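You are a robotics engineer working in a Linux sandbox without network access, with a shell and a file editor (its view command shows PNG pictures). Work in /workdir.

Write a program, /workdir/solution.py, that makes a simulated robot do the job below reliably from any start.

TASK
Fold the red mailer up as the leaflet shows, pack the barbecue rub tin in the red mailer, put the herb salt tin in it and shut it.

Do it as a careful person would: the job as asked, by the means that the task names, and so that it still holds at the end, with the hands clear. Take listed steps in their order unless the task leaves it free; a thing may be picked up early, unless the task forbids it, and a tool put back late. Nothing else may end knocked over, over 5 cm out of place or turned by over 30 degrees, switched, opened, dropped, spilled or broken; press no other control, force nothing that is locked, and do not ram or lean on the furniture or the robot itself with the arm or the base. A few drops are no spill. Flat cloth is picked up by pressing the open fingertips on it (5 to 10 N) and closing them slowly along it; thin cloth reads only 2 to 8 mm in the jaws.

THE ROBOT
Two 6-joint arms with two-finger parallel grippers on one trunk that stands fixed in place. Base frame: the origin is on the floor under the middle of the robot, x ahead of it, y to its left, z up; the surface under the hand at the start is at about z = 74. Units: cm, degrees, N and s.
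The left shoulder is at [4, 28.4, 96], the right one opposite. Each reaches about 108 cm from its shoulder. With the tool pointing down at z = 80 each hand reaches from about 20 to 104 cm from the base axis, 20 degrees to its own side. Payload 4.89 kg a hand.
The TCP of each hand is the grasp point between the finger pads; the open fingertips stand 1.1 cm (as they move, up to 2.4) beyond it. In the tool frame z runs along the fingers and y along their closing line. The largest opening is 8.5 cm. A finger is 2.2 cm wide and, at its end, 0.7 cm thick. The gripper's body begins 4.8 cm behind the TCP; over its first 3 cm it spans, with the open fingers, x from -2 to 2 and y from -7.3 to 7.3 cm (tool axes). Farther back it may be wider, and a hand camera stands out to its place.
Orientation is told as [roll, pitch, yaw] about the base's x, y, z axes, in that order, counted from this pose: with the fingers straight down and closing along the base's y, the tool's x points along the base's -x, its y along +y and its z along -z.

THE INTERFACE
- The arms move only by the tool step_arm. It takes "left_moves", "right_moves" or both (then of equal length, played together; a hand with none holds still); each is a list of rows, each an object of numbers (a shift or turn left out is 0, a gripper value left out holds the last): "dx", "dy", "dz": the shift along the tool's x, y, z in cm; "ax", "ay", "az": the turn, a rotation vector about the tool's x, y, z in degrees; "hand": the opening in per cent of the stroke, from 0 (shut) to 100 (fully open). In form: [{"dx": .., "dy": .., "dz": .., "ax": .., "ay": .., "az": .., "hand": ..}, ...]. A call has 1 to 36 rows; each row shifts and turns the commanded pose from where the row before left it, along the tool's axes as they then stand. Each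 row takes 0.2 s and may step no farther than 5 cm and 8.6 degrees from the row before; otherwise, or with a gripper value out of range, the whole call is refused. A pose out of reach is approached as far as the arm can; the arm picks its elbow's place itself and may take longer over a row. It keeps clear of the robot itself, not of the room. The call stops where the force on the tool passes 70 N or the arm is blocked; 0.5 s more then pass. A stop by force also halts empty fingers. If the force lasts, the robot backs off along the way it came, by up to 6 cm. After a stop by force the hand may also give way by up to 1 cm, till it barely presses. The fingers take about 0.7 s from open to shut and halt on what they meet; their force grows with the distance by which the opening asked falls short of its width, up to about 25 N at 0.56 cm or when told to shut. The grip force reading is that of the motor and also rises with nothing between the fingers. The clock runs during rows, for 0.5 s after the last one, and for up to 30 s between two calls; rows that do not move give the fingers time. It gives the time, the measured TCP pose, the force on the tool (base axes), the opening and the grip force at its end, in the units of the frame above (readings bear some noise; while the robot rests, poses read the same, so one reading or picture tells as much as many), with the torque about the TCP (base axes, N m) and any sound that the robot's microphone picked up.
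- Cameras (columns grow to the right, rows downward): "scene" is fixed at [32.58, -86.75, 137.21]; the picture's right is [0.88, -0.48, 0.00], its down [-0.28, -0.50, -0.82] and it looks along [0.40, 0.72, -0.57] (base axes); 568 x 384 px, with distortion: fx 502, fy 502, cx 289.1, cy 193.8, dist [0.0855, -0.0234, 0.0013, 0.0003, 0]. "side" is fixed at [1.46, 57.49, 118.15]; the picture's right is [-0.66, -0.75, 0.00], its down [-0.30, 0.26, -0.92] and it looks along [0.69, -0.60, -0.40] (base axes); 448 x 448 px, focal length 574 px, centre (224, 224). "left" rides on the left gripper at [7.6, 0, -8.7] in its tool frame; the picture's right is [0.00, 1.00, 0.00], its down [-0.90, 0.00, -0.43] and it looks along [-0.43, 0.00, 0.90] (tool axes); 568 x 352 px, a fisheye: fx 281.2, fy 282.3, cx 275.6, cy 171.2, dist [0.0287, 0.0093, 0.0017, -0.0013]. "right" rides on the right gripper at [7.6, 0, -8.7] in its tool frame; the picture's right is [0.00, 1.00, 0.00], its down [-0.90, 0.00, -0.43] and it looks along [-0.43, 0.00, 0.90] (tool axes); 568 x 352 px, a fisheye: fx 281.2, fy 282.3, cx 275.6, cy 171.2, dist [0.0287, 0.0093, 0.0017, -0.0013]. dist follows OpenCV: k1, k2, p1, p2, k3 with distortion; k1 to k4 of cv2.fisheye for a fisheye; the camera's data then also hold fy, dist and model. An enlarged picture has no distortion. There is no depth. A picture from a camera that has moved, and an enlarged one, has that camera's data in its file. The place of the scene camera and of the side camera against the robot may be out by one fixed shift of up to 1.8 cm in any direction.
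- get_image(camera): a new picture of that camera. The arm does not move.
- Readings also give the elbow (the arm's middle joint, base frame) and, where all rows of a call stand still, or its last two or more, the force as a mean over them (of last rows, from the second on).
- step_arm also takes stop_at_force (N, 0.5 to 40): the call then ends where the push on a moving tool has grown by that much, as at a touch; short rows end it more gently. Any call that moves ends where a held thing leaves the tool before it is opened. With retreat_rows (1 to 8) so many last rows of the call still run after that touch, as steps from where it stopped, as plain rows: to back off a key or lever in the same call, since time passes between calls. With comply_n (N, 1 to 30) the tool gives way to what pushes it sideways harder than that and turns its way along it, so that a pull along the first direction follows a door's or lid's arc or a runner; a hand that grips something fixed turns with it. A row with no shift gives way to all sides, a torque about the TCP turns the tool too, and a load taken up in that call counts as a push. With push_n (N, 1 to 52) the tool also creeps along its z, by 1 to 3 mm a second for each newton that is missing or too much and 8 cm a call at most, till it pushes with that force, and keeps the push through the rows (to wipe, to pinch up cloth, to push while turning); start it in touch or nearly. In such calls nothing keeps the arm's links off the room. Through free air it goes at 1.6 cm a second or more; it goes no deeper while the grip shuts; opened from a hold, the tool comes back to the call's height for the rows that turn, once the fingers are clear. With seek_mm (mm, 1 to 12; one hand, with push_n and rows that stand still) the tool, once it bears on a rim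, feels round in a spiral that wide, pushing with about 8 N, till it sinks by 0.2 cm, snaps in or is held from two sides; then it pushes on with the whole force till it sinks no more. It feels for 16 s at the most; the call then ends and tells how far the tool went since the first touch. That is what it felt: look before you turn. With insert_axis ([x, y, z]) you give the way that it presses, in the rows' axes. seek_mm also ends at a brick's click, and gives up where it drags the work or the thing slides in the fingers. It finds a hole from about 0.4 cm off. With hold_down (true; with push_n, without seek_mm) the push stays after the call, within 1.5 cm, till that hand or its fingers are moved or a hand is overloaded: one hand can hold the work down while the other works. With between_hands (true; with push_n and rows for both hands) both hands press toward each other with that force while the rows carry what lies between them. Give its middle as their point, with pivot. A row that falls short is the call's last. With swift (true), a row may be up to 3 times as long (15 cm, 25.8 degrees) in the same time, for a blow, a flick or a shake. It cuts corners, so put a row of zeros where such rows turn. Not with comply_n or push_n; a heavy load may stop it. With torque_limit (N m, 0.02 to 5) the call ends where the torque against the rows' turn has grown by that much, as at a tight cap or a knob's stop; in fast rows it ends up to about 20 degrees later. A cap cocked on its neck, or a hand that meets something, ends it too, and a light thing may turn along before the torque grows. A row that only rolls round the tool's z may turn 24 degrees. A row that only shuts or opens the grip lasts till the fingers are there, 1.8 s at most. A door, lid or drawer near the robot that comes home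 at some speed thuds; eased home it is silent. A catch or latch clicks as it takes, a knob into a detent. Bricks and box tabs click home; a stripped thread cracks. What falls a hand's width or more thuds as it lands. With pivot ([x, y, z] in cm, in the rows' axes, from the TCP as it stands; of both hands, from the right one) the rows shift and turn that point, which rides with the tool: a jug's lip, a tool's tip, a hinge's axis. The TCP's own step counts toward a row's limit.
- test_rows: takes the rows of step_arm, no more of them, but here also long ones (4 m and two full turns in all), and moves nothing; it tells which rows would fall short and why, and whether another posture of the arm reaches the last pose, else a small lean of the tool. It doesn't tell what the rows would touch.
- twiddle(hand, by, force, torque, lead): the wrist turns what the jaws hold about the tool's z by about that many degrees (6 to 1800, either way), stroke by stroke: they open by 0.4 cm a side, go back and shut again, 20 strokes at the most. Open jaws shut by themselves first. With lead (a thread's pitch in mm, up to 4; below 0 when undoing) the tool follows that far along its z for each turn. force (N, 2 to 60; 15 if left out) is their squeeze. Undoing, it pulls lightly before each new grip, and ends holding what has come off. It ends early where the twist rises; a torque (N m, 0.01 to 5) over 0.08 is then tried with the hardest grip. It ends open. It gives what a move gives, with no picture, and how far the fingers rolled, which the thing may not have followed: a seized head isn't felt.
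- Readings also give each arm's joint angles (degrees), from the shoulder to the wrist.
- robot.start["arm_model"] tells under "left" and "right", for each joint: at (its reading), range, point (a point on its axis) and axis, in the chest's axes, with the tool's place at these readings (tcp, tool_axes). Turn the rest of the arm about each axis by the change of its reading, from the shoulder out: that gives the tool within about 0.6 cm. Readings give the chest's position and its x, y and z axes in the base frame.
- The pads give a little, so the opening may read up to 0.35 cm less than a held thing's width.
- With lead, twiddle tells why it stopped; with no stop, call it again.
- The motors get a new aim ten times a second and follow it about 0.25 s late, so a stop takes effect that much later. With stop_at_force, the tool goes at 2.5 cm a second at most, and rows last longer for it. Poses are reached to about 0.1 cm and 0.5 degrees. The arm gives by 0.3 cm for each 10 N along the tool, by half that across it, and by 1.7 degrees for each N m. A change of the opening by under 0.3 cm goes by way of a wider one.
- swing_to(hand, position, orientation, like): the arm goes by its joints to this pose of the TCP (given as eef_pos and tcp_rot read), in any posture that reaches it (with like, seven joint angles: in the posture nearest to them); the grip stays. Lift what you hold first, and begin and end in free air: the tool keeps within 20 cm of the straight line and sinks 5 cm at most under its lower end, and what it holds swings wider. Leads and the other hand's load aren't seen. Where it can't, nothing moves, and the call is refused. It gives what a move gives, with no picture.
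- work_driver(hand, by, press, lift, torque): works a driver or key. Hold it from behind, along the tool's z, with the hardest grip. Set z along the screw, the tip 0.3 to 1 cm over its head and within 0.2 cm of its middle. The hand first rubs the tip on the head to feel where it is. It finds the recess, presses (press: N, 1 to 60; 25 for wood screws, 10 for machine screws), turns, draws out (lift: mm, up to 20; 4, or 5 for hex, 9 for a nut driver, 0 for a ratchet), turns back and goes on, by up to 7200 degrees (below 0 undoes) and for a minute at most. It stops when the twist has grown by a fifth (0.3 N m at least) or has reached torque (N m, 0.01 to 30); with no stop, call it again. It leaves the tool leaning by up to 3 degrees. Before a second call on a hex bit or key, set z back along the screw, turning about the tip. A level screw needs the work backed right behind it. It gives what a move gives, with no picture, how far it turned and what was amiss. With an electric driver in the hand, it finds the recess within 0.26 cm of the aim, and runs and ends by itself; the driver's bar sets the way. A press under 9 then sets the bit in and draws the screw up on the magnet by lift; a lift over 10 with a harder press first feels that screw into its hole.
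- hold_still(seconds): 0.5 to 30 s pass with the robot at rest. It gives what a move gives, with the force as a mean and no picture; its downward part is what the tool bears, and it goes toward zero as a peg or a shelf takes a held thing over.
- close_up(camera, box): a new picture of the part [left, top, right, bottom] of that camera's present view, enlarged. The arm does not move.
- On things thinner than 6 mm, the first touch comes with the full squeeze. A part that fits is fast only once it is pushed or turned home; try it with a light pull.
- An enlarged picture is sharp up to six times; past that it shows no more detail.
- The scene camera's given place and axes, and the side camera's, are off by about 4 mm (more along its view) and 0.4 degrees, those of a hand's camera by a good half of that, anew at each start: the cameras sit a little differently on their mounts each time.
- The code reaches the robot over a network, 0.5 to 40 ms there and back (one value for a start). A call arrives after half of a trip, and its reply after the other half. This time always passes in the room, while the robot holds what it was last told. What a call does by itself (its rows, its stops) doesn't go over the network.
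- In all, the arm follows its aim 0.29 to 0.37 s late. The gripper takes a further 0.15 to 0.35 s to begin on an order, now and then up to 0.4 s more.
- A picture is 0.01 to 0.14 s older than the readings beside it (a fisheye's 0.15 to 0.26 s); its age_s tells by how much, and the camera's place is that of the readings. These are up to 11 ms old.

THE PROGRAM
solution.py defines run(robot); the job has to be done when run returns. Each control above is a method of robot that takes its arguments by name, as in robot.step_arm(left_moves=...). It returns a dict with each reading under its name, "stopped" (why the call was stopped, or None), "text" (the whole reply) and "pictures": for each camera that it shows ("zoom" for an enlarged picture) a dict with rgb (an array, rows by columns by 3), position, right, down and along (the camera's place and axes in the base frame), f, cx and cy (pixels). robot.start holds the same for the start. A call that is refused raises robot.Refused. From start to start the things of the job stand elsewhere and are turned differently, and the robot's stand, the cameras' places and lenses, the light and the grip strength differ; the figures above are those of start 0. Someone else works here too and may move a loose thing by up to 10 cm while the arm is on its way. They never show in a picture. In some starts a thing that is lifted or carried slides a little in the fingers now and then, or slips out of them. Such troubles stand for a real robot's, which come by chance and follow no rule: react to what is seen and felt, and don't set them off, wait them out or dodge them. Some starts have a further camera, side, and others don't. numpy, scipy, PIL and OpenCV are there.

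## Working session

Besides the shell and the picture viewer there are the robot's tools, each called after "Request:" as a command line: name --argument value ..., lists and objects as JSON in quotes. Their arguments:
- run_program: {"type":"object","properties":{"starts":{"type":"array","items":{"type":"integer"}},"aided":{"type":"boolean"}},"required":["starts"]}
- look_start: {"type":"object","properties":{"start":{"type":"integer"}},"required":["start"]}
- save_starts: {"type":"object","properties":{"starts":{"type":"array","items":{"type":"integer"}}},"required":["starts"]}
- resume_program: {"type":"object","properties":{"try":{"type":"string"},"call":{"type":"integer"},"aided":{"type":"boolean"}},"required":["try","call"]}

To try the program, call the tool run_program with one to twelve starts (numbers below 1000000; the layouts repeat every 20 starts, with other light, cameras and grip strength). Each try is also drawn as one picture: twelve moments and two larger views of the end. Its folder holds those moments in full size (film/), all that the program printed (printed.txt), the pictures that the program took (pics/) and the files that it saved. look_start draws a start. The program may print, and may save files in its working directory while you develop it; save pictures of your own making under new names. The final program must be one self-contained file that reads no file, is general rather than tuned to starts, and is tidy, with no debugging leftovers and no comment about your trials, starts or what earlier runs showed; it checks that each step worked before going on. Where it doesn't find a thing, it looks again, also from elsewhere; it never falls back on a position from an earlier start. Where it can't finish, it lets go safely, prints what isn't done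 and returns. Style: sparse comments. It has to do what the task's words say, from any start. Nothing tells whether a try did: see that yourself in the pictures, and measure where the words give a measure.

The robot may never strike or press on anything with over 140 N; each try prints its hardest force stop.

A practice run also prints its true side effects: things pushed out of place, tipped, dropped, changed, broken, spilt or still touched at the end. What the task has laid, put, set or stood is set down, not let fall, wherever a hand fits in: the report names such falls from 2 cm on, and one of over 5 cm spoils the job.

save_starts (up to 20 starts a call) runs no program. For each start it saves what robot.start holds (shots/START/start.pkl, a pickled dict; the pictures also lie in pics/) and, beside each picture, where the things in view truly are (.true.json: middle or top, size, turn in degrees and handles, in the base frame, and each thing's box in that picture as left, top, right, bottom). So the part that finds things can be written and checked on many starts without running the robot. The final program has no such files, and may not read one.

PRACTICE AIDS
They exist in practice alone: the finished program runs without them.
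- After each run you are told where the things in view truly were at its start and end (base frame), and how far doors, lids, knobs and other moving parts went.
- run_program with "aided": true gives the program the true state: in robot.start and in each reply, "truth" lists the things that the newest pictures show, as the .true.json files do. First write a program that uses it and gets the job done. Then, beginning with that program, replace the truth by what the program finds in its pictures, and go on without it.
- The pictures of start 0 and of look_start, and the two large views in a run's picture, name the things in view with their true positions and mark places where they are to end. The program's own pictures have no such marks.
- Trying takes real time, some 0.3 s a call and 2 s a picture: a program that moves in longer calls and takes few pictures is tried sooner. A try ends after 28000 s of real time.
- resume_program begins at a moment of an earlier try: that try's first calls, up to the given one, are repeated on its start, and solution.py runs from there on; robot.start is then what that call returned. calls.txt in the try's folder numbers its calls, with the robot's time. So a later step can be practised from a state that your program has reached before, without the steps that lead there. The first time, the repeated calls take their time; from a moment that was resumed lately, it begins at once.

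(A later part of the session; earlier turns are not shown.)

```bash
cd /workdir; cat dev/m0.py
```

```text
import re
from functools import partial

import cv2
import numpy as np
from scipy.spatial.transform import Rotation

X, Y, Z = np.eye(3)
TABLE = 74.0
CARD = .28
TIN = (8.4, 5.4, 1.9)
TINS = {'barbecue rub tin': 'yellow', 'herb salt tin': 'green'}
HANDS = ('left', 'right')
SIDE = {'left': 1, 'right': -1}
OTHER = {'left': 'right', 'right': 'left'}
STROKE = 8.5
TIP = np.array([0, 0, 2.4])
CORNER = np.array([-1.1, 0, 2.4])


class Failed(Exception):
    pass


def vec(*a):
    return np.array(a, float)


def unit(v):
    return v / np.linalg.norm(v)


def sin(a):
    return np.sin(np.radians(a))


def cos(a):
    return np.cos(np.radians(a))


def wrap(a):
    return (a + 180) % 360 - 180


def rot(axis, deg):
    return Rotation.from_rotvec(unit(axis) * np.radians(deg)).as_matrix()


def tool(camera, toward=X, lean=0):
    """Fingers down with the camera on the given side, then the hand leant over toward a direction."""
    return rot(np.cross(Z, toward), lean) @ np.column_stack([camera, np.cross(camera, Z), -Z])


def at(point, R, gap=0, ref=TIP):
    """Waypoint that puts the tool's point ref on a point, with the fingers gap cm apart."""
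    return point - R @ ref, R, gap


def finger(gap, side):
    """The inner edge of one fingertip in the tool frame."""
    return vec(0, side * gap / 2, np.sqrt(5.715 ** 2 - (gap / 2 - .5) ** 2) - 3.29)


def touching(point, normal, R):
    """Waypoint that sets the shut fingertips on a card whose middle plane runs through the point."""
    return at(point + normal * (.14 + 1.1 * abs(R[:, 0] @ normal) + .7 * abs(R[:, 1] @ normal)), R)


class Place:
    def __init__(self, xy, yaw):
        self.c = vec(xy[0], xy[1], TABLE)
        self.yaw = yaw
        self.R = rot(Z, yaw)
        self.u, self.v = self.R[:, 0], self.R[:, 1]

    def __call__(self, u, v, z=0):
        return self.c + self.R @ vec(u, v, z)

    def local(self, p):
        return (p - self.c) @ self.R


class Arms:
    def __init__(self, robot):
        self.robot = robot
        self.now = robot.start
        self.aim = {h: self.pose(h) for h in HANDS}
        self.clicks = 0

    def note(self, reply):
        self.now = reply
        self.clicks += sum(line.count('click') for line in reply['text'].splitlines() if 'heard' in line)

    def pose(self, h):
        R = Rotation.from_euler('xyz', self.now[h + '_tcp_rot'], degrees=True).as_matrix()
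        return vec(*self.now[h + '_eef_pos']), R @ np.diag([-1., 1, -1])

    def point(self, h, ref=TIP):
        p, R = self.pose(h)
        return p + R @ ref

    def force(self, h):
        return vec(*self.now[h + '_wrist_force'])

    def gap(self, h):
        return self.now[h + '_grip_width']

    def rows(self, h, path, step):
        """Rows that follow the waypoints, each with the number of the waypoint it leads to."""
        rows = []
        p0, R0 = self.aim[h]
        for k, (p, R, gap) in enumerate(path):
            turn = Rotation.from_matrix(R0.T @ R).as_rotvec()
            n = int(max(1, np.ceil(np.linalg.norm(p - p0) / step), np.ceil(np.degrees(np.linalg.norm(turn)) / 8)))
            for _ in range(n):
                values = np.r_[R0.T @ (p - p0) / n, np.degrees(turn) / n]
                row = dict(zip(('dx', 'dy', 'dz', 'ax', 'ay', 'az'), values.tolist()))
                if gap is not None:
                    row['hand'] = float(np.clip(100 * gap / STROKE, 0, 100))
                rows.append((k, row))
                R0 = R0 @ Rotation.from_rotvec(turn / n).as_matrix()
            p0, R0 = p, R
        return rows

    def go(self, paths, step=4.5, rest=0, carrying=False, **options):
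        """Plays the hands' paths together. Returns False at an asked-for touch, fails at any other stop."""
        for _ in range(4):
            rows = {h: self.rows(h, path, step) for h, path in paths.items()}
            n = max(map(len, rows.values())) + rest
            for h, path in paths.items():
                rows[h] += [(len(path) - 1, {})] * (n - len(rows[h]))
            for i in range(0, n, 36):
                self.note(self.robot.step_arm(**{h + '_moves': [row for _, row in rows[h][i:i + 36]] for h in rows}, **options))
                stop = self.now['stopped']
                if stop:
                    break
            for h, path in paths.items():
                self.settle(h, *path[-1][:2], bool(stop) or 'push_n' in options)
            if not stop:
                if 'push_n' not in options and any(np.linalg.norm(self.pose(h)[0] - paths[h][-1][0]) > 2 for h in paths):
                    raise Failed('a hand fell short of its goal')
                return True
            if 'as was asked' in stop:
                return False
            if carrying or 'left the tool' not in stop:
                break
            # A flap that springs off the fingers ends the call too; the move goes on from there.
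            row = re.search(r'row (\d+)', stop)
            i = min(n - 1, i + (int(row.group(1)) - 1 if row else 0))
            paths = {h: path[rows[h][i][0]:] for h, path in paths.items()}
        raise Failed(stop)

    def settle(self, h, goal, R_goal, yielded):
        """Estimates the commanded pose that the next rows will start from."""
        p, R = self.pose(h)
        F = self.force(h)
        if np.linalg.norm(F) > 2.5:
            p = p - .015 * (F + R[:, 2] * (F @ R[:, 2]))
        if yielded or np.linalg.norm(goal - p) > .5:
            self.aim[h] = p, R
        else:
            trust = min(.9, .25 + np.linalg.norm(goal - self.aim[h][0]) / 15)
            error = Rotation.from_matrix(R_goal.T @ R).as_rotvec()
            self.aim[h] = goal + trust * (p - goal), R_goal @ Rotation.from_rotvec(.3 * error).as_matrix()

    def push(self, h, direction, newtons, rows=4, **options):
        axis = (self.pose(h)[1].T @ direction).tolist()
        self.go({h: [self.here(h)]}, rest=rows - 1, push_n=newtons, insert_axis=axis, **options)

    def wait(self, seconds):
        self.note(self.robot.hold_still(seconds=seconds))

    def here(self, h, shift=0, gap=None):
        p, R = self.aim[h]
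        return p + shift, R, gap

    def via(self, h, goal, height):
        """Path up to a height above the table, across, and down to the goal, never winding the wrist past its end."""
        p, R = self.aim[h]
        top = lambda q: vec(q[0], q[1], max(p[2], goal[0][2], TABLE + height))
        path = [(top(p), R, None)]
        a, b = (np.degrees(np.arctan2(*self.camera_side(r)[1::-1])) % 360 for r in (R, goal[1]))
        if abs(a - b) > 120:
            path.append((top((p + goal[0]) / 2), tool(vec(cos((a + b) / 2), sin((a + b) / 2), 0)), None))
        return path + [(top(goal[0]), goal[1], goal[2]), goal]

    @staticmethod
    def camera_side(R):
        z = R[:, 2]
        return R[:, 0] - (z - Z) * R[2, 0] / (z[2] - 1)
```

```bash
cd /workdir; cat dev/v.py
```

```text
def mirrored(half):
    return half + [(-u, v) for u, v in half[::-1]]


def net():
    """The blank's panels as name: (parent, hinge point, outward direction, outline), in cm as it lies flat."""
    panels = {
        'base': (None, None, None, mirrored([(10.33, -5.66), (10.33, 5.66)])),
        'front': ('base', -5.66 * Y, -Y, mirrored([(0, -10.9), (.75, -11.2), (1.05, -11.95), (10, -11.95), (10, -5.66)])),
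        'back': ('base', 5.66 * Y, Y, mirrored([(10, 5.66), (10, 11.94)])),
        'lid': ('back', 11.94 * Y, Y, mirrored([(9.19, 11.94), (9.19, 22.6), (8.62, 22.91)])),
        'tuck': ('lid', 22.91 * Y, Y, mirrored([(8.62, 22.91), (8.62, 26.5), (8.1, 27.9), (6.7, 28.5)]))}
    ear = [(10, 5.9), (14.7, 5.9), (15.1, 6.3), (15.1, 10.15), (12.7, 11.5), (10, 11.75)]
    wing = [(9.19, 12.1), (11, 12.8), (12, 13.5), (13, 14.6), (14, 15.9), (14.5, 17), (14.5, 20.3), (9.19, 22.1)]
    strip = lambda a, va, b, vb: [(a, -va), (b, -vb), (b, vb), (a, va)]
    for s in (-1, 1):
        for name, parent, outline in (
                ('front ear', 'front', [(u, -v) for u, v in ear]), ('back ear', 'back', ear), ('wing', 'lid', wing),
                ('outer', 'base', strip(10.33, 5.75, 16.63, 5.65)), ('top', ('outer', s), strip(16.63, 5.65, 17.31, 5.25)),
                ('inner', ('top', s), strip(17.31, 5.25, 23.5, 5))):
            panels[name, s] = parent, s * outline[0][0] * X, s * X, [(s * u, v) for u, v in outline]
    return panels


def faces(outline):
    """Both faces of a panel, with points close enough together for a fisheye."""
    ring = [p for a, b in zip(outline, outline[1:] + outline[:1])
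            for p in np.linspace(a, b, int(np.hypot(*np.subtract(a, b)) / 3) + 1, endpoint=False)]
    return np.array([[(u, v, z) for u, v in ring] for z in (-CARD / 2, CARD / 2)])


PANELS = net()
FACES = {name: faces(panel[3]) for name, panel in PANELS.items()}


class Mailer(Place):
    def __init__(self, xy, yaw, angle=None):
        super().__init__(xy, yaw)
        self.angle = dict.fromkeys(PANELS, 0.) if angle is None else dict(angle)

    def changed(self, free, by):
        other = Mailer(self.c[:2] + by[:2], self.yaw + by[2], self.angle)
        for name, turn in zip(free, by[3:]):
            other.angle[name] += turn
        return other

    def frames(self):
        frames = {'base': (self.R, self(0, 0, CARD / 2))}
        for name, (parent, hinge, out, _) in PANELS.items():
            if parent:
                R, t = frames[parent]
                bent = R @ cv2.Rodrigues(vec(out[1], -out[0], 0) * np.radians(self.angle[name]))[0]
                frames[name] = bent, t + (R - bent) @ hinge
        return frames

    def on(self, name, u, v):
        R, t = self.frames()[name]
        return t + R @ vec(u, v, 0)

    def polygons(self):
        return [face for name, (R, t) in self.frames().items() for face in FACES[name] @ R.T + t]

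    def slope(self, e):
        return cos(e) * self.v + sin(e) * Z

    def on_lid(self, u, e, r, t=0, q=0):
        """A point r along the lid at elevation e (180 is shut), and q farther along the tuck bent by t."""
        return self(u, 5.66, 6.42) + r * self.slope(e) + q * self.slope(e + t)

    @property
    def elevation(self):
        return self.angle['back'] + self.angle['lid']


class View:
    """A hand camera's picture, sorted by colour."""

    def __init__(self, picture):
        self.picture = picture
        rgb = np.asarray(picture['rgb']).astype(np.float32)
        high, low = rgb.max(2), rgb.min(2)
        greyish = low > .7 * high
        white = np.median(rgb[greyish & (high >= np.percentile(high[greyish], 70))], axis=0) if greyish.any() else vec(200, 200, 200)
        r, g, b = np.moveaxis(cv2.GaussianBlur(rgb, (0, 0), .7) / white, 2, 0).astype(np.float32) + .02
        redness = (r - g - np.maximum(g - b, 0)) / r
        self.red = np.clip((redness - .2) / .2, 0, 1) * (r > .12)
        self.pale = (1 - self.red) * (g > .42) * (np.minimum(r, b) > .72 * g)
        self.yellow = ((g - b) > .45 * r) & (r > g) & (g > .5 * r) & (r > .2)
        self.green = (g > 1.3 * r) & (g > 1.1 * b) & (g > .13)
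        self.evidence = self.red - self.pale

    def project(self, points):
        p = self.picture
        x, y, z = np.moveaxis((points - p['position']) @ np.column_stack([p['right'], p['down'], p['along']]), -1, 0)
        r = np.hypot(x, y) + 1e-9
        theta = np.minimum(np.arctan2(r, z), 1.5)
        scale = theta * np.polyval([*p['dist'][::-1], 1], theta ** 2) / r
        return np.stack([p['f'] * x * scale + p['cx'], p['fy'] * y * scale + p['cy']], -1)

    def sample(self, image, points):
        at = self.project(points).astype(np.float32)
        return cv2.remap(image.astype(np.float32), at[..., 0], at[..., 1], cv2.INTER_LINEAR)

    def silhouette(self, polygons):
        mask = np.zeros(self.red.shape, np.uint8)
        pixels = np.round(16 * self.project(np.concatenate(polygons))).astype(np.int32)
        for ring in np.split(pixels, np.cumsum([len(p) for p in polygons[:-1]])):
            cv2.fillPoly(mask, [ring], 1, shift=4)
        return mask

    def score(self, polygons):
        return float(np.vdot(self.silhouette(polygons).astype(np.float32), self.evidence))


def mount_error(view, p, R, gap):
    """How far the camera sits from its given place (tool axes), from where it sees the open fingertips."""
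    y, t = gap / 2, np.linspace(0, 1, 8)[:, None]
    edges = ((vec(.7, y, .87), vec(-.9, y, .87), 1.5 * Z), (vec(-1.18, y, .4), vec(-1.18, y, -1.2), -X),
             (vec(1, y + .15, .87), vec(1, y + .6, .87), 1.5 * Z), (vec(1, y + .7, .7), vec(1, y + .7, 0), Y))
    sides = [np.concatenate([(a + t * (b - a) + k * out) * (1, s, 1) for a, b, out in edges for s in (-1, 1)]) for k in (.07, -.07)]
    light = np.log(cv2.GaussianBlur(np.asarray(view.picture['rgb']).max(2).astype(np.float32), (0, 0), .7) + 60)
    best = np.zeros(3)
    for cell, n in ((.08, 11), (.015, 7)):
        shifts = best + cell * np.mgrid[-n:n + 1, -n:n + 1, -n:n + 1].reshape(3, -1).T
        outside, inside = (view.sample(light, p + (side - shifts[:, None]) @ R.T) for side in sides)
        best = shifts[np.argmax((outside - inside).mean(1))]
    return best


def fit(views, box, free=(), reach=1., finest=.06):
    """Pattern search for the place and the free angles whose silhouette best covers the red."""
    scale = np.r_[1, 1, 3, [10] * len(free)]

    def score(x):
        polygons = box.changed(free, x * scale).polygons()
        return sum(view.score(polygons) for view in views) - 4 * x[3:] @ x[3:]

    def explore(x, best):
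        for move in np.eye(len(x)) * reach:
            for trial in (x + move, x - move):
                value = score(trial)
                if value > best:
                    x, best = trial, value
                    break
        return x, best

    x = np.zeros(len(scale))
    best = score(x)
    while reach >= finest:
        ahead, value = explore(x, best)
        if value <= best:
            reach /= 2
        while value > best:
            leap, x, best = 2 * ahead - x, ahead, value
            ahead, value = explore(leap, score(leap))
    return box.changed(free, x * scale), best


def misfit(views, box):
    """The share of the silhouette that shows bare table, or whose surroundings show red."""
    polygons, wrong, right = box.polygons(), 0, 1
    for view in views:
        mask = view.silhouette(polygons)
        core, rim, halo = cv2.erode(mask, np.ones((5, 5))), cv2.dilate(mask, np.ones((5, 5))), cv2.dilate(mask, np.ones((41, 41)))
        wrong += (view.pale * core).sum() + (view.red * (halo - rim)).sum()
        right += (view.red * mask).sum()
    return (wrong + 100) / right


def grid(x, y, z, cell):
    xs, ys = np.meshgrid(np.arange(*x, cell), np.arange(*y, cell), indexing='ij')
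    return np.stack([xs, ys, np.full_like(xs, TABLE + z, float)], -1)


def blobs(mask):
    """The connected parts of a mask, largest first."""
    n, labels, stats, _ = cv2.connectedComponentsWithStats(mask.astype(np.uint8))
    return [labels == k + 1 for k in np.argsort(-stats[1:, cv2.CC_STAT_AREA])[:6]]


def find_blank(views):
    points = grid((20, 110), (-60, 60), 0, 1.)
    red = sum(view.sample(view.evidence, points) for view in views) > .5
    found = blobs(cv2.morphologyEx(red.astype(np.uint8), cv2.MORPH_OPEN, np.ones((5, 5))))
    if not found:
        return None
    middle = points[found[0]].mean(0)
    guesses = [Mailer(middle - 6.5 * rot(Z, yaw) @ Y, yaw) for yaw in range(0, 360, 30)]
    box = max((fit(views, guess, reach=4, finest=2) for guess in guesses), key=lambda result: result[1])[0]
    return fit(views, box, reach=2)[0]


def find_table(views):
    """The table's near edge and its two ends."""
    points = grid((15, 90), (-90, 90), 0, .5)
    seen = sum(view.sample(np.ones_like(view.red), points) for view in views)
    top = sum(view.sample(view.red + view.pale, points) for view in views)

    def rise(top, seen):
        share = top / (seen + 1e-6)
        step = np.convolve(share, np.r_[np.ones(6), -np.ones(6)], 'valid')
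        return 6 + np.argmax(step * (np.minimum(seen[:-11], seen[11:]) > 5))
    near = rise(top[:, 110:250].sum(1), seen[:, 110:250].sum(1))
    top, seen = top[near + 4:near + 40].sum(0), seen[near + 4:near + 40].sum(0)
    right, left = rise(top[:120], seen[:120]), -1 - rise(top[:-121:-1], seen[:-121:-1])
    return points[near, 0, 0], points[0, right, 1], points[0, left, 1]


def find_tin(views, colour, floor=0.):
    """The tin's place, with u along its length, from the view that shows it most like a whole lid."""
    points, found = grid((20, 105), (-70, 70), floor + TIN[2], .2), []
    for view in views:
        mask = view.sample(getattr(view, colour), points) > .5
        for blob in blobs(cv2.morphologyEx(mask.astype(np.uint8), cv2.MORPH_CLOSE, np.ones((5, 5)))):
            centre, size, yaw = cv2.minAreaRect(points[blob][:, :2].astype(np.float32))
            error = abs(max(size) - TIN[0]) + abs(min(size) - TIN[1])
            if error < 3.5 and blob.sum() * .04 > .55 * size[0] * size[1]:
                found.append((error + np.linalg.norm(view.picture['position'][:2] - centre) / 40, Place(centre, yaw + 90 * (size[0] < size[1]))))
    return min(found, key=lambda f: f[0])[1] if found else None
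```

```bash
cd /workdir; cat dev/j.py
```

```text
class Job:
    def __init__(self, robot):
        self.robot, self.arms = robot, Arms(robot)
        self.mount = {h: np.zeros(3) for h in HANDS}
        self.box = self.table = None
        self.tins, self.latched = {}, set()

    # Looking

    def view(self, h):
        picture = dict(self.robot.get_image(camera=h)['pictures'][h])
        picture['position'] = picture['position'] + self.arms.pose(h)[1] @ self.mount[h]
        return View(picture)

    def views_from(self, poses):
        self.arms.go({h: self.arms.via(h, pose, 26) for h, pose in poses.items()}, rest=2)
        return [self.view(h) for h in poses]

    def overview(self, x, y, lean):
        return self.views_from({h: at(vec(x, y * SIDE[h], TABLE + 30), tool(-X, X, lean), STROKE) for h in HANDS})

    def survey(self):
        views = self.overview(60, 24, 25)
        for h, view in zip(HANDS, views):
            self.mount[h] = mount_error(view, *self.arms.pose(h), self.arms.gap(h))
        views = [self.view(h) for h in HANDS] + self.overview(62, 24, -10)
        self.table = find_table(views)
        self.box = find_blank(views) or find_blank(self.overview(55, 16, 5))
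        if not self.box:
            raise Failed('the mailer is not in sight')
        for name in TINS:
            self.find(name, views)

    def find(self, name, views=()):
        tin = find_tin(views, TINS[name])
        for place in ((58, 38, 10), (68, 38, -10), (58, 16, 10), (68, 16, -10)):
            tin = tin or find_tin(self.overview(*place), TINS[name])
        if not tin:
            raise Failed(f'the {name} is not in sight')
        self.tins[name] = tin

    def watch(self, h, lean=25, distance=27):
        R = tool(-X, SIDE[h] * Y, lean)
        middle = self.box(0, 3 if self.box.angle['back'] > 30 else 8, 3)
        return at(middle + 5 * SIDE[h] * Y - distance * R[:, 2], R)

    def aside(self, h):
        return self.arms.via(h, self.watch(h, 42, 34), 26)

    def look(self, before, parts):
        """Measures the mailer anew, starting both from what a step should have left and from what was before it."""
        free = list(dict.fromkeys(['front', 'back', 'lid', 'tuck', *parts]))
        for lean, reach in ((25, 1), (38, 4), (15, 4)):
            views = self.views_from({h: self.watch(h, lean) for h in HANDS})
            box, score = fit(views, self.box, free, reach)
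            if misfit(views, box) > .02:
                between = Mailer((before.c + box.c) / 2, before.yaw + wrap(box.yaw - before.yaw) / 2,
                                 {name: (before.angle[name] + self.box.angle[name]) / 2 for name in PANELS})
                for guess in (before, between):
                    other, value = fit(views, fit(views, guess, (), 4, 1)[0], free, 2)
                    if value > 1.005 * score:
                        box, score = other, value
            self.box = box
            if misfit(views, box) < .06:
                return
        raise Failed('the mailer does not look as it should')

    def has_moved(self, h):
        view = self.view(h)
        box, score = fit([view], self.box, (), 2, .12)
        moved = np.linalg.norm(box.c - self.box.c) > 1 and score - view.score(self.box.polygons()) > .05 * view.red.sum()
        if moved:
            self.box = box
        return moved

    def approach(self, h, paths):
        """Moves to just short of the mailer, and makes sure with one hand's camera that it's still in its place."""
        self.arms.go(paths, rest=2)
        if self.has_moved(h):
            raise Failed('the mailer was moved')

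    # Small motions

    def hold(self, h, point, R, others, height, newtons):
        arms = self.arms
        self.approach(h, {h: arms.via(h, at(point + 5 * Z, R), height), **others})
        arms.go({h: [at(point + 1.2 * Z, R)]})
        arms.go({h: [at(point + .3 * Z, R)]}, step=.5, stop_at_force=5)
        arms.push(h, -Z, newtons, hold_down=True)

    def pinch(self, h):
        self.arms.go({h: [self.arms.here(h, gap=0)]}, rest=3)
        self.still_pinched(h)

    def still_pinched(self, h):
        if not .1 < self.arms.gap(h) < .75:
            raise Failed('no card between the fingers')

    def withdraw(self, h, length, gap=None):
        arms = self.arms
        if gap:
            arms.go({h: [arms.here(h, gap=gap)]}, rest=2)
        arms.go({h: [arms.here(h, -length * arms.aim[h][1][:, 2])]})

    def back_off(self):
        for h in HANDS:
            try:
                if self.arms.point(h)[2] < TABLE + 24:
                    self.withdraw(h, 9, self.arms.gap(h) + 1.5)
            except (Failed, self.robot.Refused):
                pass

    # Placing the mailer

    def flat_place(self):
        yaw = 0 if self.box.u[0] > 0 else 180
        return Place((self.table[0] + 13.5, -6 * cos(yaw)), yaw)

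    def facing_place(self):
        return Place((np.clip(58, self.table[0] + 13, self.table[0] + 21), 0), -90)

    def lies_at(self, goal, turn, x, y):
        shift = abs(goal.c - self.box.c)
        return abs(wrap(goal.yaw - self.box.yaw)) < turn and shift[0] < x and shift[1] < y

    def drag(self):
        """Slides the flat blank under two fingertips, which go farther than it does as they slip."""
        arms, box, goal = self.arms, self.box, self.flat_place()
        turn, shift = np.clip(1.45 * wrap(goal.yaw - box.yaw), -80, 80), 1.4 * (goal.c - box.c)
        shift *= 16 / max(16, np.linalg.norm(shift))
        start = box(0, 8 * (box.v @ rot(Z, -turn / 2) @ Y) ** 2)
        end = box.c + shift + rot(Z, turn) @ (start - box.c)
        end[0] = max(end[0], self.table[0] + 3 + 11.5 * abs(sin(turn / 2)))

        def press(h, t, z):
            out = SIDE[h] * rot(Z, (t - .5) * turn) @ Y
            return at(start + t * (end - start) + 11.5 * out + z * Z, tool(SIDE[h] * np.cross(Z, out), out, 8))
        self.approach('left', {h: arms.via(h, press(h, 0, 7), 9) for h in HANDS})
        arms.go({h: [press(h, 0, 1.3)] for h in HANDS})
        arms.go({h: [press(h, 0, -.05)] for h in HANDS}, step=.5)
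        n = int(max(abs(turn) / 5, np.linalg.norm(end - start) / 1.5)) + 2
        arms.go({h: [press(h, t, -.05) for t in np.linspace(0, 1, n + 1)[1:]] for h in HANDS})
        self.box = box.changed((), np.r_[shift[:2], turn] * .67)

    def turn_box(self):
        arms, box, goal = self.arms, self.box, self.facing_place()
        h = 'right' if box.v[1] > 0 else 'left'
        grip = lambda place, z, gap: at(place(0, -5.8, z), tool(SIDE[h] * place.u), gap)
        self.approach(h, {h: arms.via(h, grip(box, 9, 4), 12), OTHER[h]: self.aside(OTHER[h])})
        arms.go({h: [grip(box, 3.2, 4)]})
        self.pinch(h)
        turn = wrap(goal.yaw - box.yaw)
        arms.go({h: [grip(Place(box.c + t * (goal.c - box.c), box.yaw + t * turn), 3.2, 0) for t in np.linspace(0, 1, 16)[1:]]})
        self.box = Mailer(goal.c, goal.yaw, box.angle)
        self.withdraw(h, 7, 3)

    def lay_out(self):
        self.achieve('lay the blank out', self.drag, lambda: self.lies_at(self.flat_place(), 8, 2.2, 3.5), tries=7)

    def face(self):
        self.achieve('turn the mailer to the robot', self.turn_box, lambda: self.lies_at(self.facing_place(), 12, 4, 5))

    # Front and back wall

    def pry(self, h, name, u, v, radius):
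        """Raises a flat panel by the friction of the fingers' side on its edge."""
        arms, out = self.arms, np.sign(v) * self.box.v
        R = tool(out)
        for _ in range(7):
            start = self.box.angle[name]
            if start > 16:
                return
            edge = self.box.on(name, u, v)
            edge[2] = TABLE
            arms.go({h: [at(edge + 1.2 * out + 2.5 * Z, R, 0, CORNER), at(edge + .7 * out + .5 * Z, R, 0, CORNER)]})
            arms.go({h: [at(edge + .6 * out + .02 * Z, R, 0, CORNER)]}, step=.3)
            arms.push(h, -out, 11)
            p, start = arms.aim[h][0], start if start > 5 else 0
            arc = lambda a: radius * (sin(a) * Z + cos(a) * out)
            arms.go({h: [(p + arc(a) - arc(start), R, 0) for a in np.linspace(start, 50, 8)[1:]]}, stop_at_force=30)
            arms.go({h: [arms.here(h, 3.5 * out), at(edge + 2 * out + 12 * Z, R, 0, CORNER)]}, rest=2)
            self.box = fit([self.view(h)], self.box, [name])[0]
        raise Failed(f'the {name} does not come off the table')

    @staticmethod
    def on_wall(hinge, out, angle, lean):
        return touching(hinge + 4.4 * (cos(angle) * out + sin(angle) * Z), sin(angle) * out - cos(angle) * Z, tool(out, out, lean))

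    def front_wall(self):
        if self.box.angle['front'] < 30:
            self.lay_out()
        arms, box = self.arms, self.box
        h = 'right' if box.v[1] > 0 else 'left'
        out = -box.v
        ready = arms.via(h, at(box(3, -14, 8), tool(out), 0, CORNER), 12)
        self.hold(OTHER[h], box(3, 2.5), tool(-out, -out, 30), {h: ready}, 12, 25)
        self.pry(h, 'front', 3, -11.95, 6.3)
        hinge, R = self.box(3, -5.66, .14), tool(out, out, 40)
        arms.go({h: [at(hinge + d * out + z * Z, R, 0, CORNER) for d, z in ((8, 5), (7.2, 1.3))]})
        arms.go({h: [at(hinge + 5 * out + 1.3 * Z, R, 0, CORNER)] +
                    [self.on_wall(hinge, out, a, np.clip(150 - a, 20, 40)) for a in np.linspace(30, 156, 16)]})
        arms.wait(8)
        arms.go({h: [self.on_wall(hinge, out, a, 20) for a in (120, 100, 80, 60)]})
        self.box.angle.update({'front': 88, ('front ear', -1): -25, ('front ear', 1): -25})

    def lift_lid(self, h):
        """Pulls the lid up by its tuck, so that there is room for a finger behind the back wall."""
        arms, box = self.arms, self.box
        out, far = box.v, np.sign(box.u[0])
        near = -far * box.u
        low = np.sign(tool(near)[:, 1] @ out)
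        crease = box.local(box.on('lid', 0, 22.91))
        start = np.degrees(np.arctan2(crease[2], crease[1] - 5.66))

        def grip(a, r, gap):
            point = box(-4 * far, 5.66, .14) + 17.2 * box.slope(a) + r * box.slope(40 + .45 * a)
            return at(point, tool(near, out, 50 - .45 * a), gap)
        if start < 6:
            start, R = 0, tool(near, out, 50)
            path = [at(box(-4 * far, v, z), R, 3.5, finger(3.5, low)) for v, z in ((31, 6), (29.2, .75), (26.8, .75), (25.6, 1.6))]
        else:
            path = arms.via(h, grip(start, 8, 7), 20)
        arms.go({h: path + [grip(start, 2.6, None)]})
        self.pinch(h)
        arms.go({h: [grip(a, 2.6, 0) for a in np.linspace(start, 105, 15)[1:]]})
        arms.wait(3)
        arms.go({h: [grip(a, 2.6, 0) for a in np.linspace(105, 58, 6)[1:]]})
        box.angle.update(back=49, lid=3, tuck=3)
        self.withdraw(h, 5.5, 3)
        arms.go({h: [at(box(far, 27, 18), tool(near, out, 30))]})

    def back_wall(self):
        arms, box = self.arms, self.box
        h = 'left' if box.v[1] > 0 else 'right'
        g, out, far = OTHER[h], box.v, np.sign(box.u[0])
        ready = {h: arms.via(h, at(box(far, 31, 8 if box.elevation < 15 else 18), tool(out), 0, CORNER), 26)}
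        if box.on('tuck', 0, 28.5)[2] < TABLE + 1.7:
            self.hold(g, box(far, 14), tool(-out, -out, 30), ready, 12, 25)
            self.pry(h, 'tuck', far, 28.55, 5.6)
            box, ready = self.box, {}
        self.hold(g, box(far, -2), tool(-out, -out, 18), ready, 5, 30)
        if box.angle['back'] < 30:
            self.lift_lid(h)
        hinge, R = box(far, 5.66, .14), tool(out, out, 44)
        arms.go({h: [at(box(far, 27, 8), R)]})
        arms.go({h: [at(box(far, 22, 2.2), R), at(box(far, 11, 2.2), R), self.on_wall(hinge, out, 50, 44)]}, step=2.5)
        arms.go({h: [self.on_wall(hinge, out, a, np.clip(160 - a, 32, 44)) for a in np.linspace(50, 151, 13)[1:]]})
        arms.wait(8)
        box.angle.update(back=78, lid=-24, tuck=2)
        arms.go({h: [self.on_wall(hinge, out, a, 44) for a in (120, 100, 80, 60)] +
                    [at(box(far, 24, 4), R), at(box(-8 * far, 28, 14), tool(-far * box.u, out, 30))]})
        self.withdraw(g, 12)

    # Ears and side walls

    def ear(self, h, part):
        arms, box = self.arms, self.box
        end = 1 if part == 'back' else -1
        name, out, wall = (part + ' ear', -SIDE[h]), -SIDE[h] * box.u, end * box.v
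        start, tilt = box.angle[name], rot(np.cross(Z, wall), 2)
        sag = (.1 + 3.5 * cos(box.angle[part])) * wall

        def grip(a, gap, shift=0):
            along = cos(a) * out - sin(a) * wall
            point = box(0, 5.66 * end, .14) + 10 * out + tilt @ (4 * along + 3 * Z)
            return at(point + shift, tilt @ tool(end * along, along, 22), gap)
        axis = grip(start, 0)[1][:, 2]
        arms.go({h: arms.via(h, grip(start, 4, sag - 5 * axis), 10) + [grip(start, 4, sag), grip(start, 3.4)]})
        self.pinch(h)
        box.angle[name] = 45
        arms.go({h: [grip(a, 0) for a in np.linspace(start, 152, int((152 - start) / 7.5) + 2)[1:]]})
        self.still_pinched(h)
        arms.wait(7)
        arms.go({h: [grip(a, 0) for a in np.linspace(152, 92, 9)[1:]]})
        box.angle[name] = 90
        self.withdraw(h, 6, 2)

    def ears(self, h):
        self.face()
        box, s = self.box, -SIDE[h]
        out = s * box.u
        ready = self.arms.via(h, at(box(17 * s, 3, 10), tool(out, out, 22)), 12)
        self.hold(OTHER[h], box(-14 * s, 0), tool(-out, -out, 25), {h: ready}, 12, 15)
        for part in ('back', 'front'):
            if box.angle[part + ' ear', s] < 70:
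                self.ear(h, part)

    def clamp(self, g, others, by_ear=False):
        """Takes the mailer by its front wall, or by a back ear so as to hold the back wall upright.

        Returns the waypoint for each tilt of the mailer toward that hand."""
        arms, box = self.arms, self.box
        own = -SIDE[g] * box.u
        if by_ear:
            point, R = box(0, 3.3, 3.2) + 10 * own, tool(-box.v, -box.v, 8)
        else:
            point, R = box(0, -5.8, 3) + 3.5 * own, tool(own, own, 25)
        self.approach(g, {g: arms.via(g, at(point - 6 * R[:, 2], R, 3.5), 12), **others})
        arms.go({g: [at(point, R, 3.5)]})
        self.pinch(g)
        if by_ear:
            upright, hinge = rot(box.u, np.clip(91.5 - box.angle['back'], 0, 24)), box(0, 5.66, .14)
            point, R = hinge + upright @ (point - hinge), upright @ R
            arms.go({g: [at(point, R)]})

        def held(tilt):
            T, pivot = rot(np.cross(Z, own), tilt), box.c + 10.33 * own
            return at(pivot + T @ (point - pivot), T @ R)
        return held

    def side_wall(self, h):
        self.face()
        arms, box = self.arms, self.box
        s, g = -SIDE[h], OTHER[h]
        out = s * box.u
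        low = np.sign(tool(-box.v)[:, 1] @ out)
        sweep = lambda u, z, lean, gap: at(box(u * s, 2.7, z), tool(-box.v, out, lean), gap, finger(gap, low))
        astride = lambda u, z, lean, gap: at(box(u * s, 2.7, z), tool(-box.v, -box.v, lean), gap)
        held = self.clamp(g, {h: arms.via(h, sweep(26, 3, 45, 0), 12)}, by_ear=-s not in self.latched)
        arms.go({g: [held(3), held(6)], h: [sweep(26, .75, 45, 0)]})
        arms.go({h: [sweep(21.5, .75, 45, 0), sweep(21, 2.5, 45, 0)]}, step=2)
        arms.go({g: [held(3), held(0)]})
        box.angle.update({(part, s): 45 for part in ('outer', 'top', 'inner')})
        arms.go({h: [sweep(u, z, 45, 0) for u, z in ((18.5, 6), (15, 8.3), (11, 9), (8.3, 8.8))]}, step=2)
        arms.go({h: [sweep(12.5, 5.5, 50, 5.5)]}, rest=2)
        arms.go({h: [sweep(10.6, 4.3, lean, 5.5) for lean in (50, 41, 33, 25, 16, 8, 0)]}, step=1)
        arms.go({h: [astride(8.8, 3.8, 0, 5.5), astride(9, 3.6, 0, 3.5)]}, rest=2)
        arms.go({h: [astride(9.1, 2.8, 18, 3.5), astride(9.2, 1.9, 37, 3.5)]}, step=1)
        arms.clicks = 0
        for z in (1.9, 1.6, 2.2):
            arms.go({h: [astride(10, z, 37, 2.5), astride(10, z, 37, 0)]}, rest=4)
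            arms.go({h: [astride(10, z, 37, .75)]}, rest=3)
            arms.go({h: [astride(10, .7, 37, .75)]}, step=.2, stop_at_force=30)
            if arms.clicks > 1:
                break
        if arms.clicks:
            self.latched.add(s)
            box.angle.update({(part, s): 90 for part in ('outer', 'top', 'inner')}, back=90, front=89)
        arms.go({h: [arms.here(h, gap=3)]}, rest=2)
        arms.go({h: [at(box(10 * s, 2, 11), tool(-box.v, -box.v, 30), 3)]})
        self.withdraw(g, 10, 3)

    # Tins

    def pick(self, name):
        arms = self.arms
        h = 'left' if self.tins[name].c[1] > self.box.c[1] else 'right'

        def over(z):
            tin = self.tins[name]
            return at(tin(0, 0, z), tool(-tin.u if tin.u[0] > 0 else tin.u), 8.3)
        paths = {h: arms.via(h, over(10), 26), OTHER[h]: self.aside(OTHER[h])}
        for _ in range(4):
            arms.go(paths, rest=2)
            expected = self.tins[name]
            self.find(name, [self.view(h)])
            if np.linalg.norm(self.tins[name].c - expected.c) < 2 and arms.point(h)[2] < TABLE + 12:
                break
            paths = {h: arms.via(h, over(10), 26)}
        arms.go({h: [over(4), over(2.5)]})
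        if not arms.go({h: [over(.1)]}, step=.5, stop_at_force=12):
            raise Failed(f'the fingers came down on the {name}')
        arms.go({h: [arms.here(h, gap=0)]}, rest=3)
        self.still_held(h)
        return h

    def still_held(self, h):
        if abs(self.arms.gap(h) - TIN[1]) > .5:
            raise Failed('no tin between the fingers')

    def set_down(self, h):
        arms = self.arms
        arms.go({h: [arms.here(h, (TABLE + .05 - arms.point(h)[2]) * Z)]}, step=.4, stop_at_force=4, carrying=True)
        arms.go({h: [arms.here(h, gap=6.4)]}, rest=2)

    def carry(self, h, path):
        try:
            self.arms.go({h: path}, step=3, rest=1, carrying=True)
            self.still_held(h)
        except Failed:
            if self.arms.gap(h) > 1.5:
                self.set_down(h)
            raise

    def see_tin(self, h, name):
        arms = self.arms
        arms.go({h: [arms.here(h, (TABLE + 14 - arms.point(h)[2]) * Z)]}, rest=2)
        self.find(name, [self.view(h)])

    def spot(self, name):
        """A place for a tin that is clear of the folding."""
        edge, right, left = self.table
        tin = self.tins[name]
        y = min(44, left - 4.5) if tin.c[1] > self.box.c[1] else max(-44, right + 4.5)
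        others = [other.c for key, other in self.tins.items() if key != name]
        places = [vec(x, y, TABLE) for x in (np.clip(tin.c[0], edge + 10, edge + 28), edge + 10, edge + 28)]
        return next((p for p in places if np.linalg.norm(p - others[0]) > 13), places[0])

    def is_parked(self, name):
        return abs(self.tins[name].c[1]) > abs(self.spot(name)[1]) - 1.5

    def park(self, name):
        h = self.pick(name)
        self.carry(h, [self.arms.here(h, 1.5 * Z), at(self.spot(name) + 1.6 * Z, tool(-X))])
        self.set_down(h)
        self.see_tin(h, name)

    def is_packed(self, name):
        u, v, _ = abs(self.box.local(self.tins[name].c))
        return u < 7.6 and v < 3.6

    def pack(self, name):
        self.face()
        arms, h = self.arms, self.pick(name)
        own = -SIDE[h]
        place = lambda u, z, gap=0: at(self.box(u, .3, z), tool(-self.box.v), gap)
        lane = max(28, abs(self.box.local(arms.point(h))[0]))
        self.carry(h, [arms.here(h, 1.5 * Z), place(lane * own, 1.6), place(24 * own, 1.6)])
        self.has_moved(OTHER[h])
        first = [tin for key, tin in self.tins.items() if key != name and self.is_packed(key)]
        s = -np.sign(self.box.local(first[0].c)[0]) if first else own
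        self.carry(h, [place(20 * own, 1.6), place(18 * own, 8.5), place(2.4 * s, 8.5), place(2.4 * s, 2.8)])
        self.set_down(h)
        if not first:
            # The hand is too wide to set a tin by the wall, so the first one is slid there.
            arms.go({h: [place(2.4 * s, 4, 6.4), place(0, 4)]}, rest=2)
            arms.go({h: [place(-1.9 * s, 4), place(-1.9 * s, 2.6)]})
            if arms.go({h: [place(-1.9 * s, .8), place(1.5 * s, .8)]}, step=.5, stop_at_force=10):
                arms.go({h: [place(.5 * s, .8)]})
        self.see_tin(h, name)

    # Lid

    def wing(self, h):
        self.face()
        arms, box = self.arms, self.box
        name, out = ('wing', -SIDE[h]), -SIDE[h] * box.u
        start, elevation = box.angle[name], box.elevation

        def grip(a, gap, e, back=0):
            tilt = rot(np.cross(Z, box.v), 90 - e)
            along = cos(a) * out - sin(a) * box.v
            R = tilt @ tool(along, along, 22)
            return at(box.on_lid(0, e, 6.7) + 9.19 * out + 3.6 * tilt @ along - back * R[:, 2], R, gap)
        self.clamp(OTHER[h], {h: arms.via(h, grip(start, 5, elevation, 6), 22)})
        arms.go({h: [grip(start, 5, elevation)]})
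        self.pinch(h)
        box.angle[name] = 45
        angles = np.linspace(start, 155, int((155 - start) / 7.5) + 2)[1:]
        arms.go({h: [grip(a, 0, np.interp(a - start, (0, 60), (elevation, 80))) for a in angles]})
        self.still_pinched(h)
        arms.wait(8)
        arms.go({h: [grip(a, 0, 80) for a in np.linspace(155, 94, 9)[1:]]})
        box.angle[name] = 88
        self.withdraw(h, 8, 3)
        self.withdraw(OTHER[h], 10, 3)

    def tuck(self):
        self.face()
        arms, box, h = self.arms, self.box, 'right'
        e, t = box.elevation, box.angle['tuck']
        grip = lambda e, t, gap, q=3: at(box.on_lid(0, e, 10.97, t, q), tool(box.u, box.v, 90 - e - t), gap)
        self.approach('left', {'left': self.aside('left'), h: arms.via(h, grip(e, t, 6, 8), 28)})
        arms.go({h: [grip(e, t, 6)]})
        self.pinch(h)
        arms.go({h: [grip(e + k * (70 - e), t + k * (108 - t), 0) for k in np.linspace(0, 1, 16)[1:]]})
        self.still_pinched(h)
        arms.wait(4)
        arms.go({h: [grip(70 + 45 * k, 108 - 48 * k, 0) for k in np.linspace(0, 1, 8)[1:]] + [grip(e, 60, 0) for e in (109, 103, 97)]})
        box.angle.update(lid=4, tuck=58)
        self.withdraw(h, 6, 3)

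    def shut(self):
        """One hand straddles the lid's front crease and steers the tuck in, the other backs the mailer up."""
        self.face()
        arms, box, h, g = self.arms, self.box, 'right', 'left'
        e, t = box.elevation, box.angle['tuck']
        back = np.sign(tool(box.u)[:, 1] @ box.v)
        top = lambda e: box.on_lid(0, e, 8.2) + .14 * box.slope(e - 90)
        press = lambda e, lean: at(top(e), tool(box.u, box.v, lean), 5, finger(5, back))

        def straddle(e, t, off=0):
            front = box.on_lid(0, e, 10.97, t, 2.8) + (.14 + off) * box.slope(e + t - 90)
            gap = np.linalg.norm(front - top(e))
            return at(front, tool(box.u, box.v, min(25, 180 - e - t / 2)), gap, finger(gap, -back))
        self.approach(g, {g: self.aside(g), h: arms.via(h, straddle(e, t, 3), 26)})
        if e < 155:
            arms.go({h: [straddle(e + k * (135 - e), t + k * (85 - t)) for k in np.linspace(0, 1, 9)]})
            R = rot(box.u, -15) @ tool(-box.u, -box.u, 25)
            arms.go({g: arms.via(g, at(box(0, 8.5, 3), R), 16) + [at(box(0, 6.5, 3), R)]})
            way = (138, 96), (141, 106), (143, 115), (148, 115), (153, 114), (157, 111), (160, 108)
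            arms.go({h: [straddle(*p) for p in way]}, step=.7)
        arms.go({h: [press(161, -25), press(163, -12)]}, step=.7, rest=2)
        arms.go({h: [press(e, -5) for e in (170, 175, 181)]}, step=.7, stop_at_force=20)
        arms.wait(8)
        box.angle.update(lid=90, tuck=89)
        arms.go({h: [arms.here(h, 12 * Z)], g: [arms.here(g, 12 * Z + 2 * box.v)]})
        arms.wait(3)

    # The whole job

    def achieve(self, what, action, done, parts=(), tin=None, tries=4):
        """Repeats a step until a fresh look shows it done."""
        trouble = ''
        for _ in range(tries):
            if done():
                return
            before = self.box.changed((), np.zeros(3))
            try:
                action()
            except (Failed, self.robot.Refused) as error:
                trouble = f' ({error})'
                self.back_off()
                if tin:
                    self.find(tin)
            self.look(before, parts)
        if not done():
            raise Failed(f'could not {what}{trouble}')

    def steps(self):
        bent = lambda least, *names: lambda: all(self.box.angle[name] > least for name in names)
        for name in TINS:
            yield f'move the {name} aside', partial(self.park, name), partial(self.is_parked, name), (), name
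        yield 'raise the front wall', self.front_wall, bent(79, 'front'), [('front ear', -1), ('front ear', 1)]
        yield 'raise the back wall', self.back_wall, bent(67, 'back')
        for h in ('right', 'left'):
            ears = [(name, -SIDE[h]) for name in ('front ear', 'back ear')]
            yield f'fold the {h} ears in', partial(self.ears, h), bent(70, *ears), ears
        for h in HANDS:
            s = -SIDE[h]
            parts = [(name, s) for name in ('outer', 'top', 'inner')]
            yield f'lock the {h} side wall', partial(self.side_wall, h), lambda: s in self.latched and bent(78, parts[0])(), parts
        for name in TINS:
            yield f'pack the {name}', partial(self.pack, name), partial(self.is_packed, name), (), name
        for h in HANDS:
            wing = 'wing', -SIDE[h]
            yield f'fold the {h} wing', partial(self.wing, h), bent(72, wing), [wing]
        yield 'fold the tuck', self.tuck, bent(35, 'tuck')
        yield 'shut the lid', self.shut, lambda: self.box.elevation > 174

    def work(self):
        steps, what = self.steps(), 'find the things'
        try:
            self.survey()
            for what, *step in steps:
                self.achieve(what, *step)
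        except (Failed, self.robot.Refused) as error:
            self.back_off()
            print(f'Stopped: {error}. Not done: ' + ', '.join([what] + [step[0] for step in steps]) + '.')
        else:
            print('Both tins are packed and the mailer is shut.')
```

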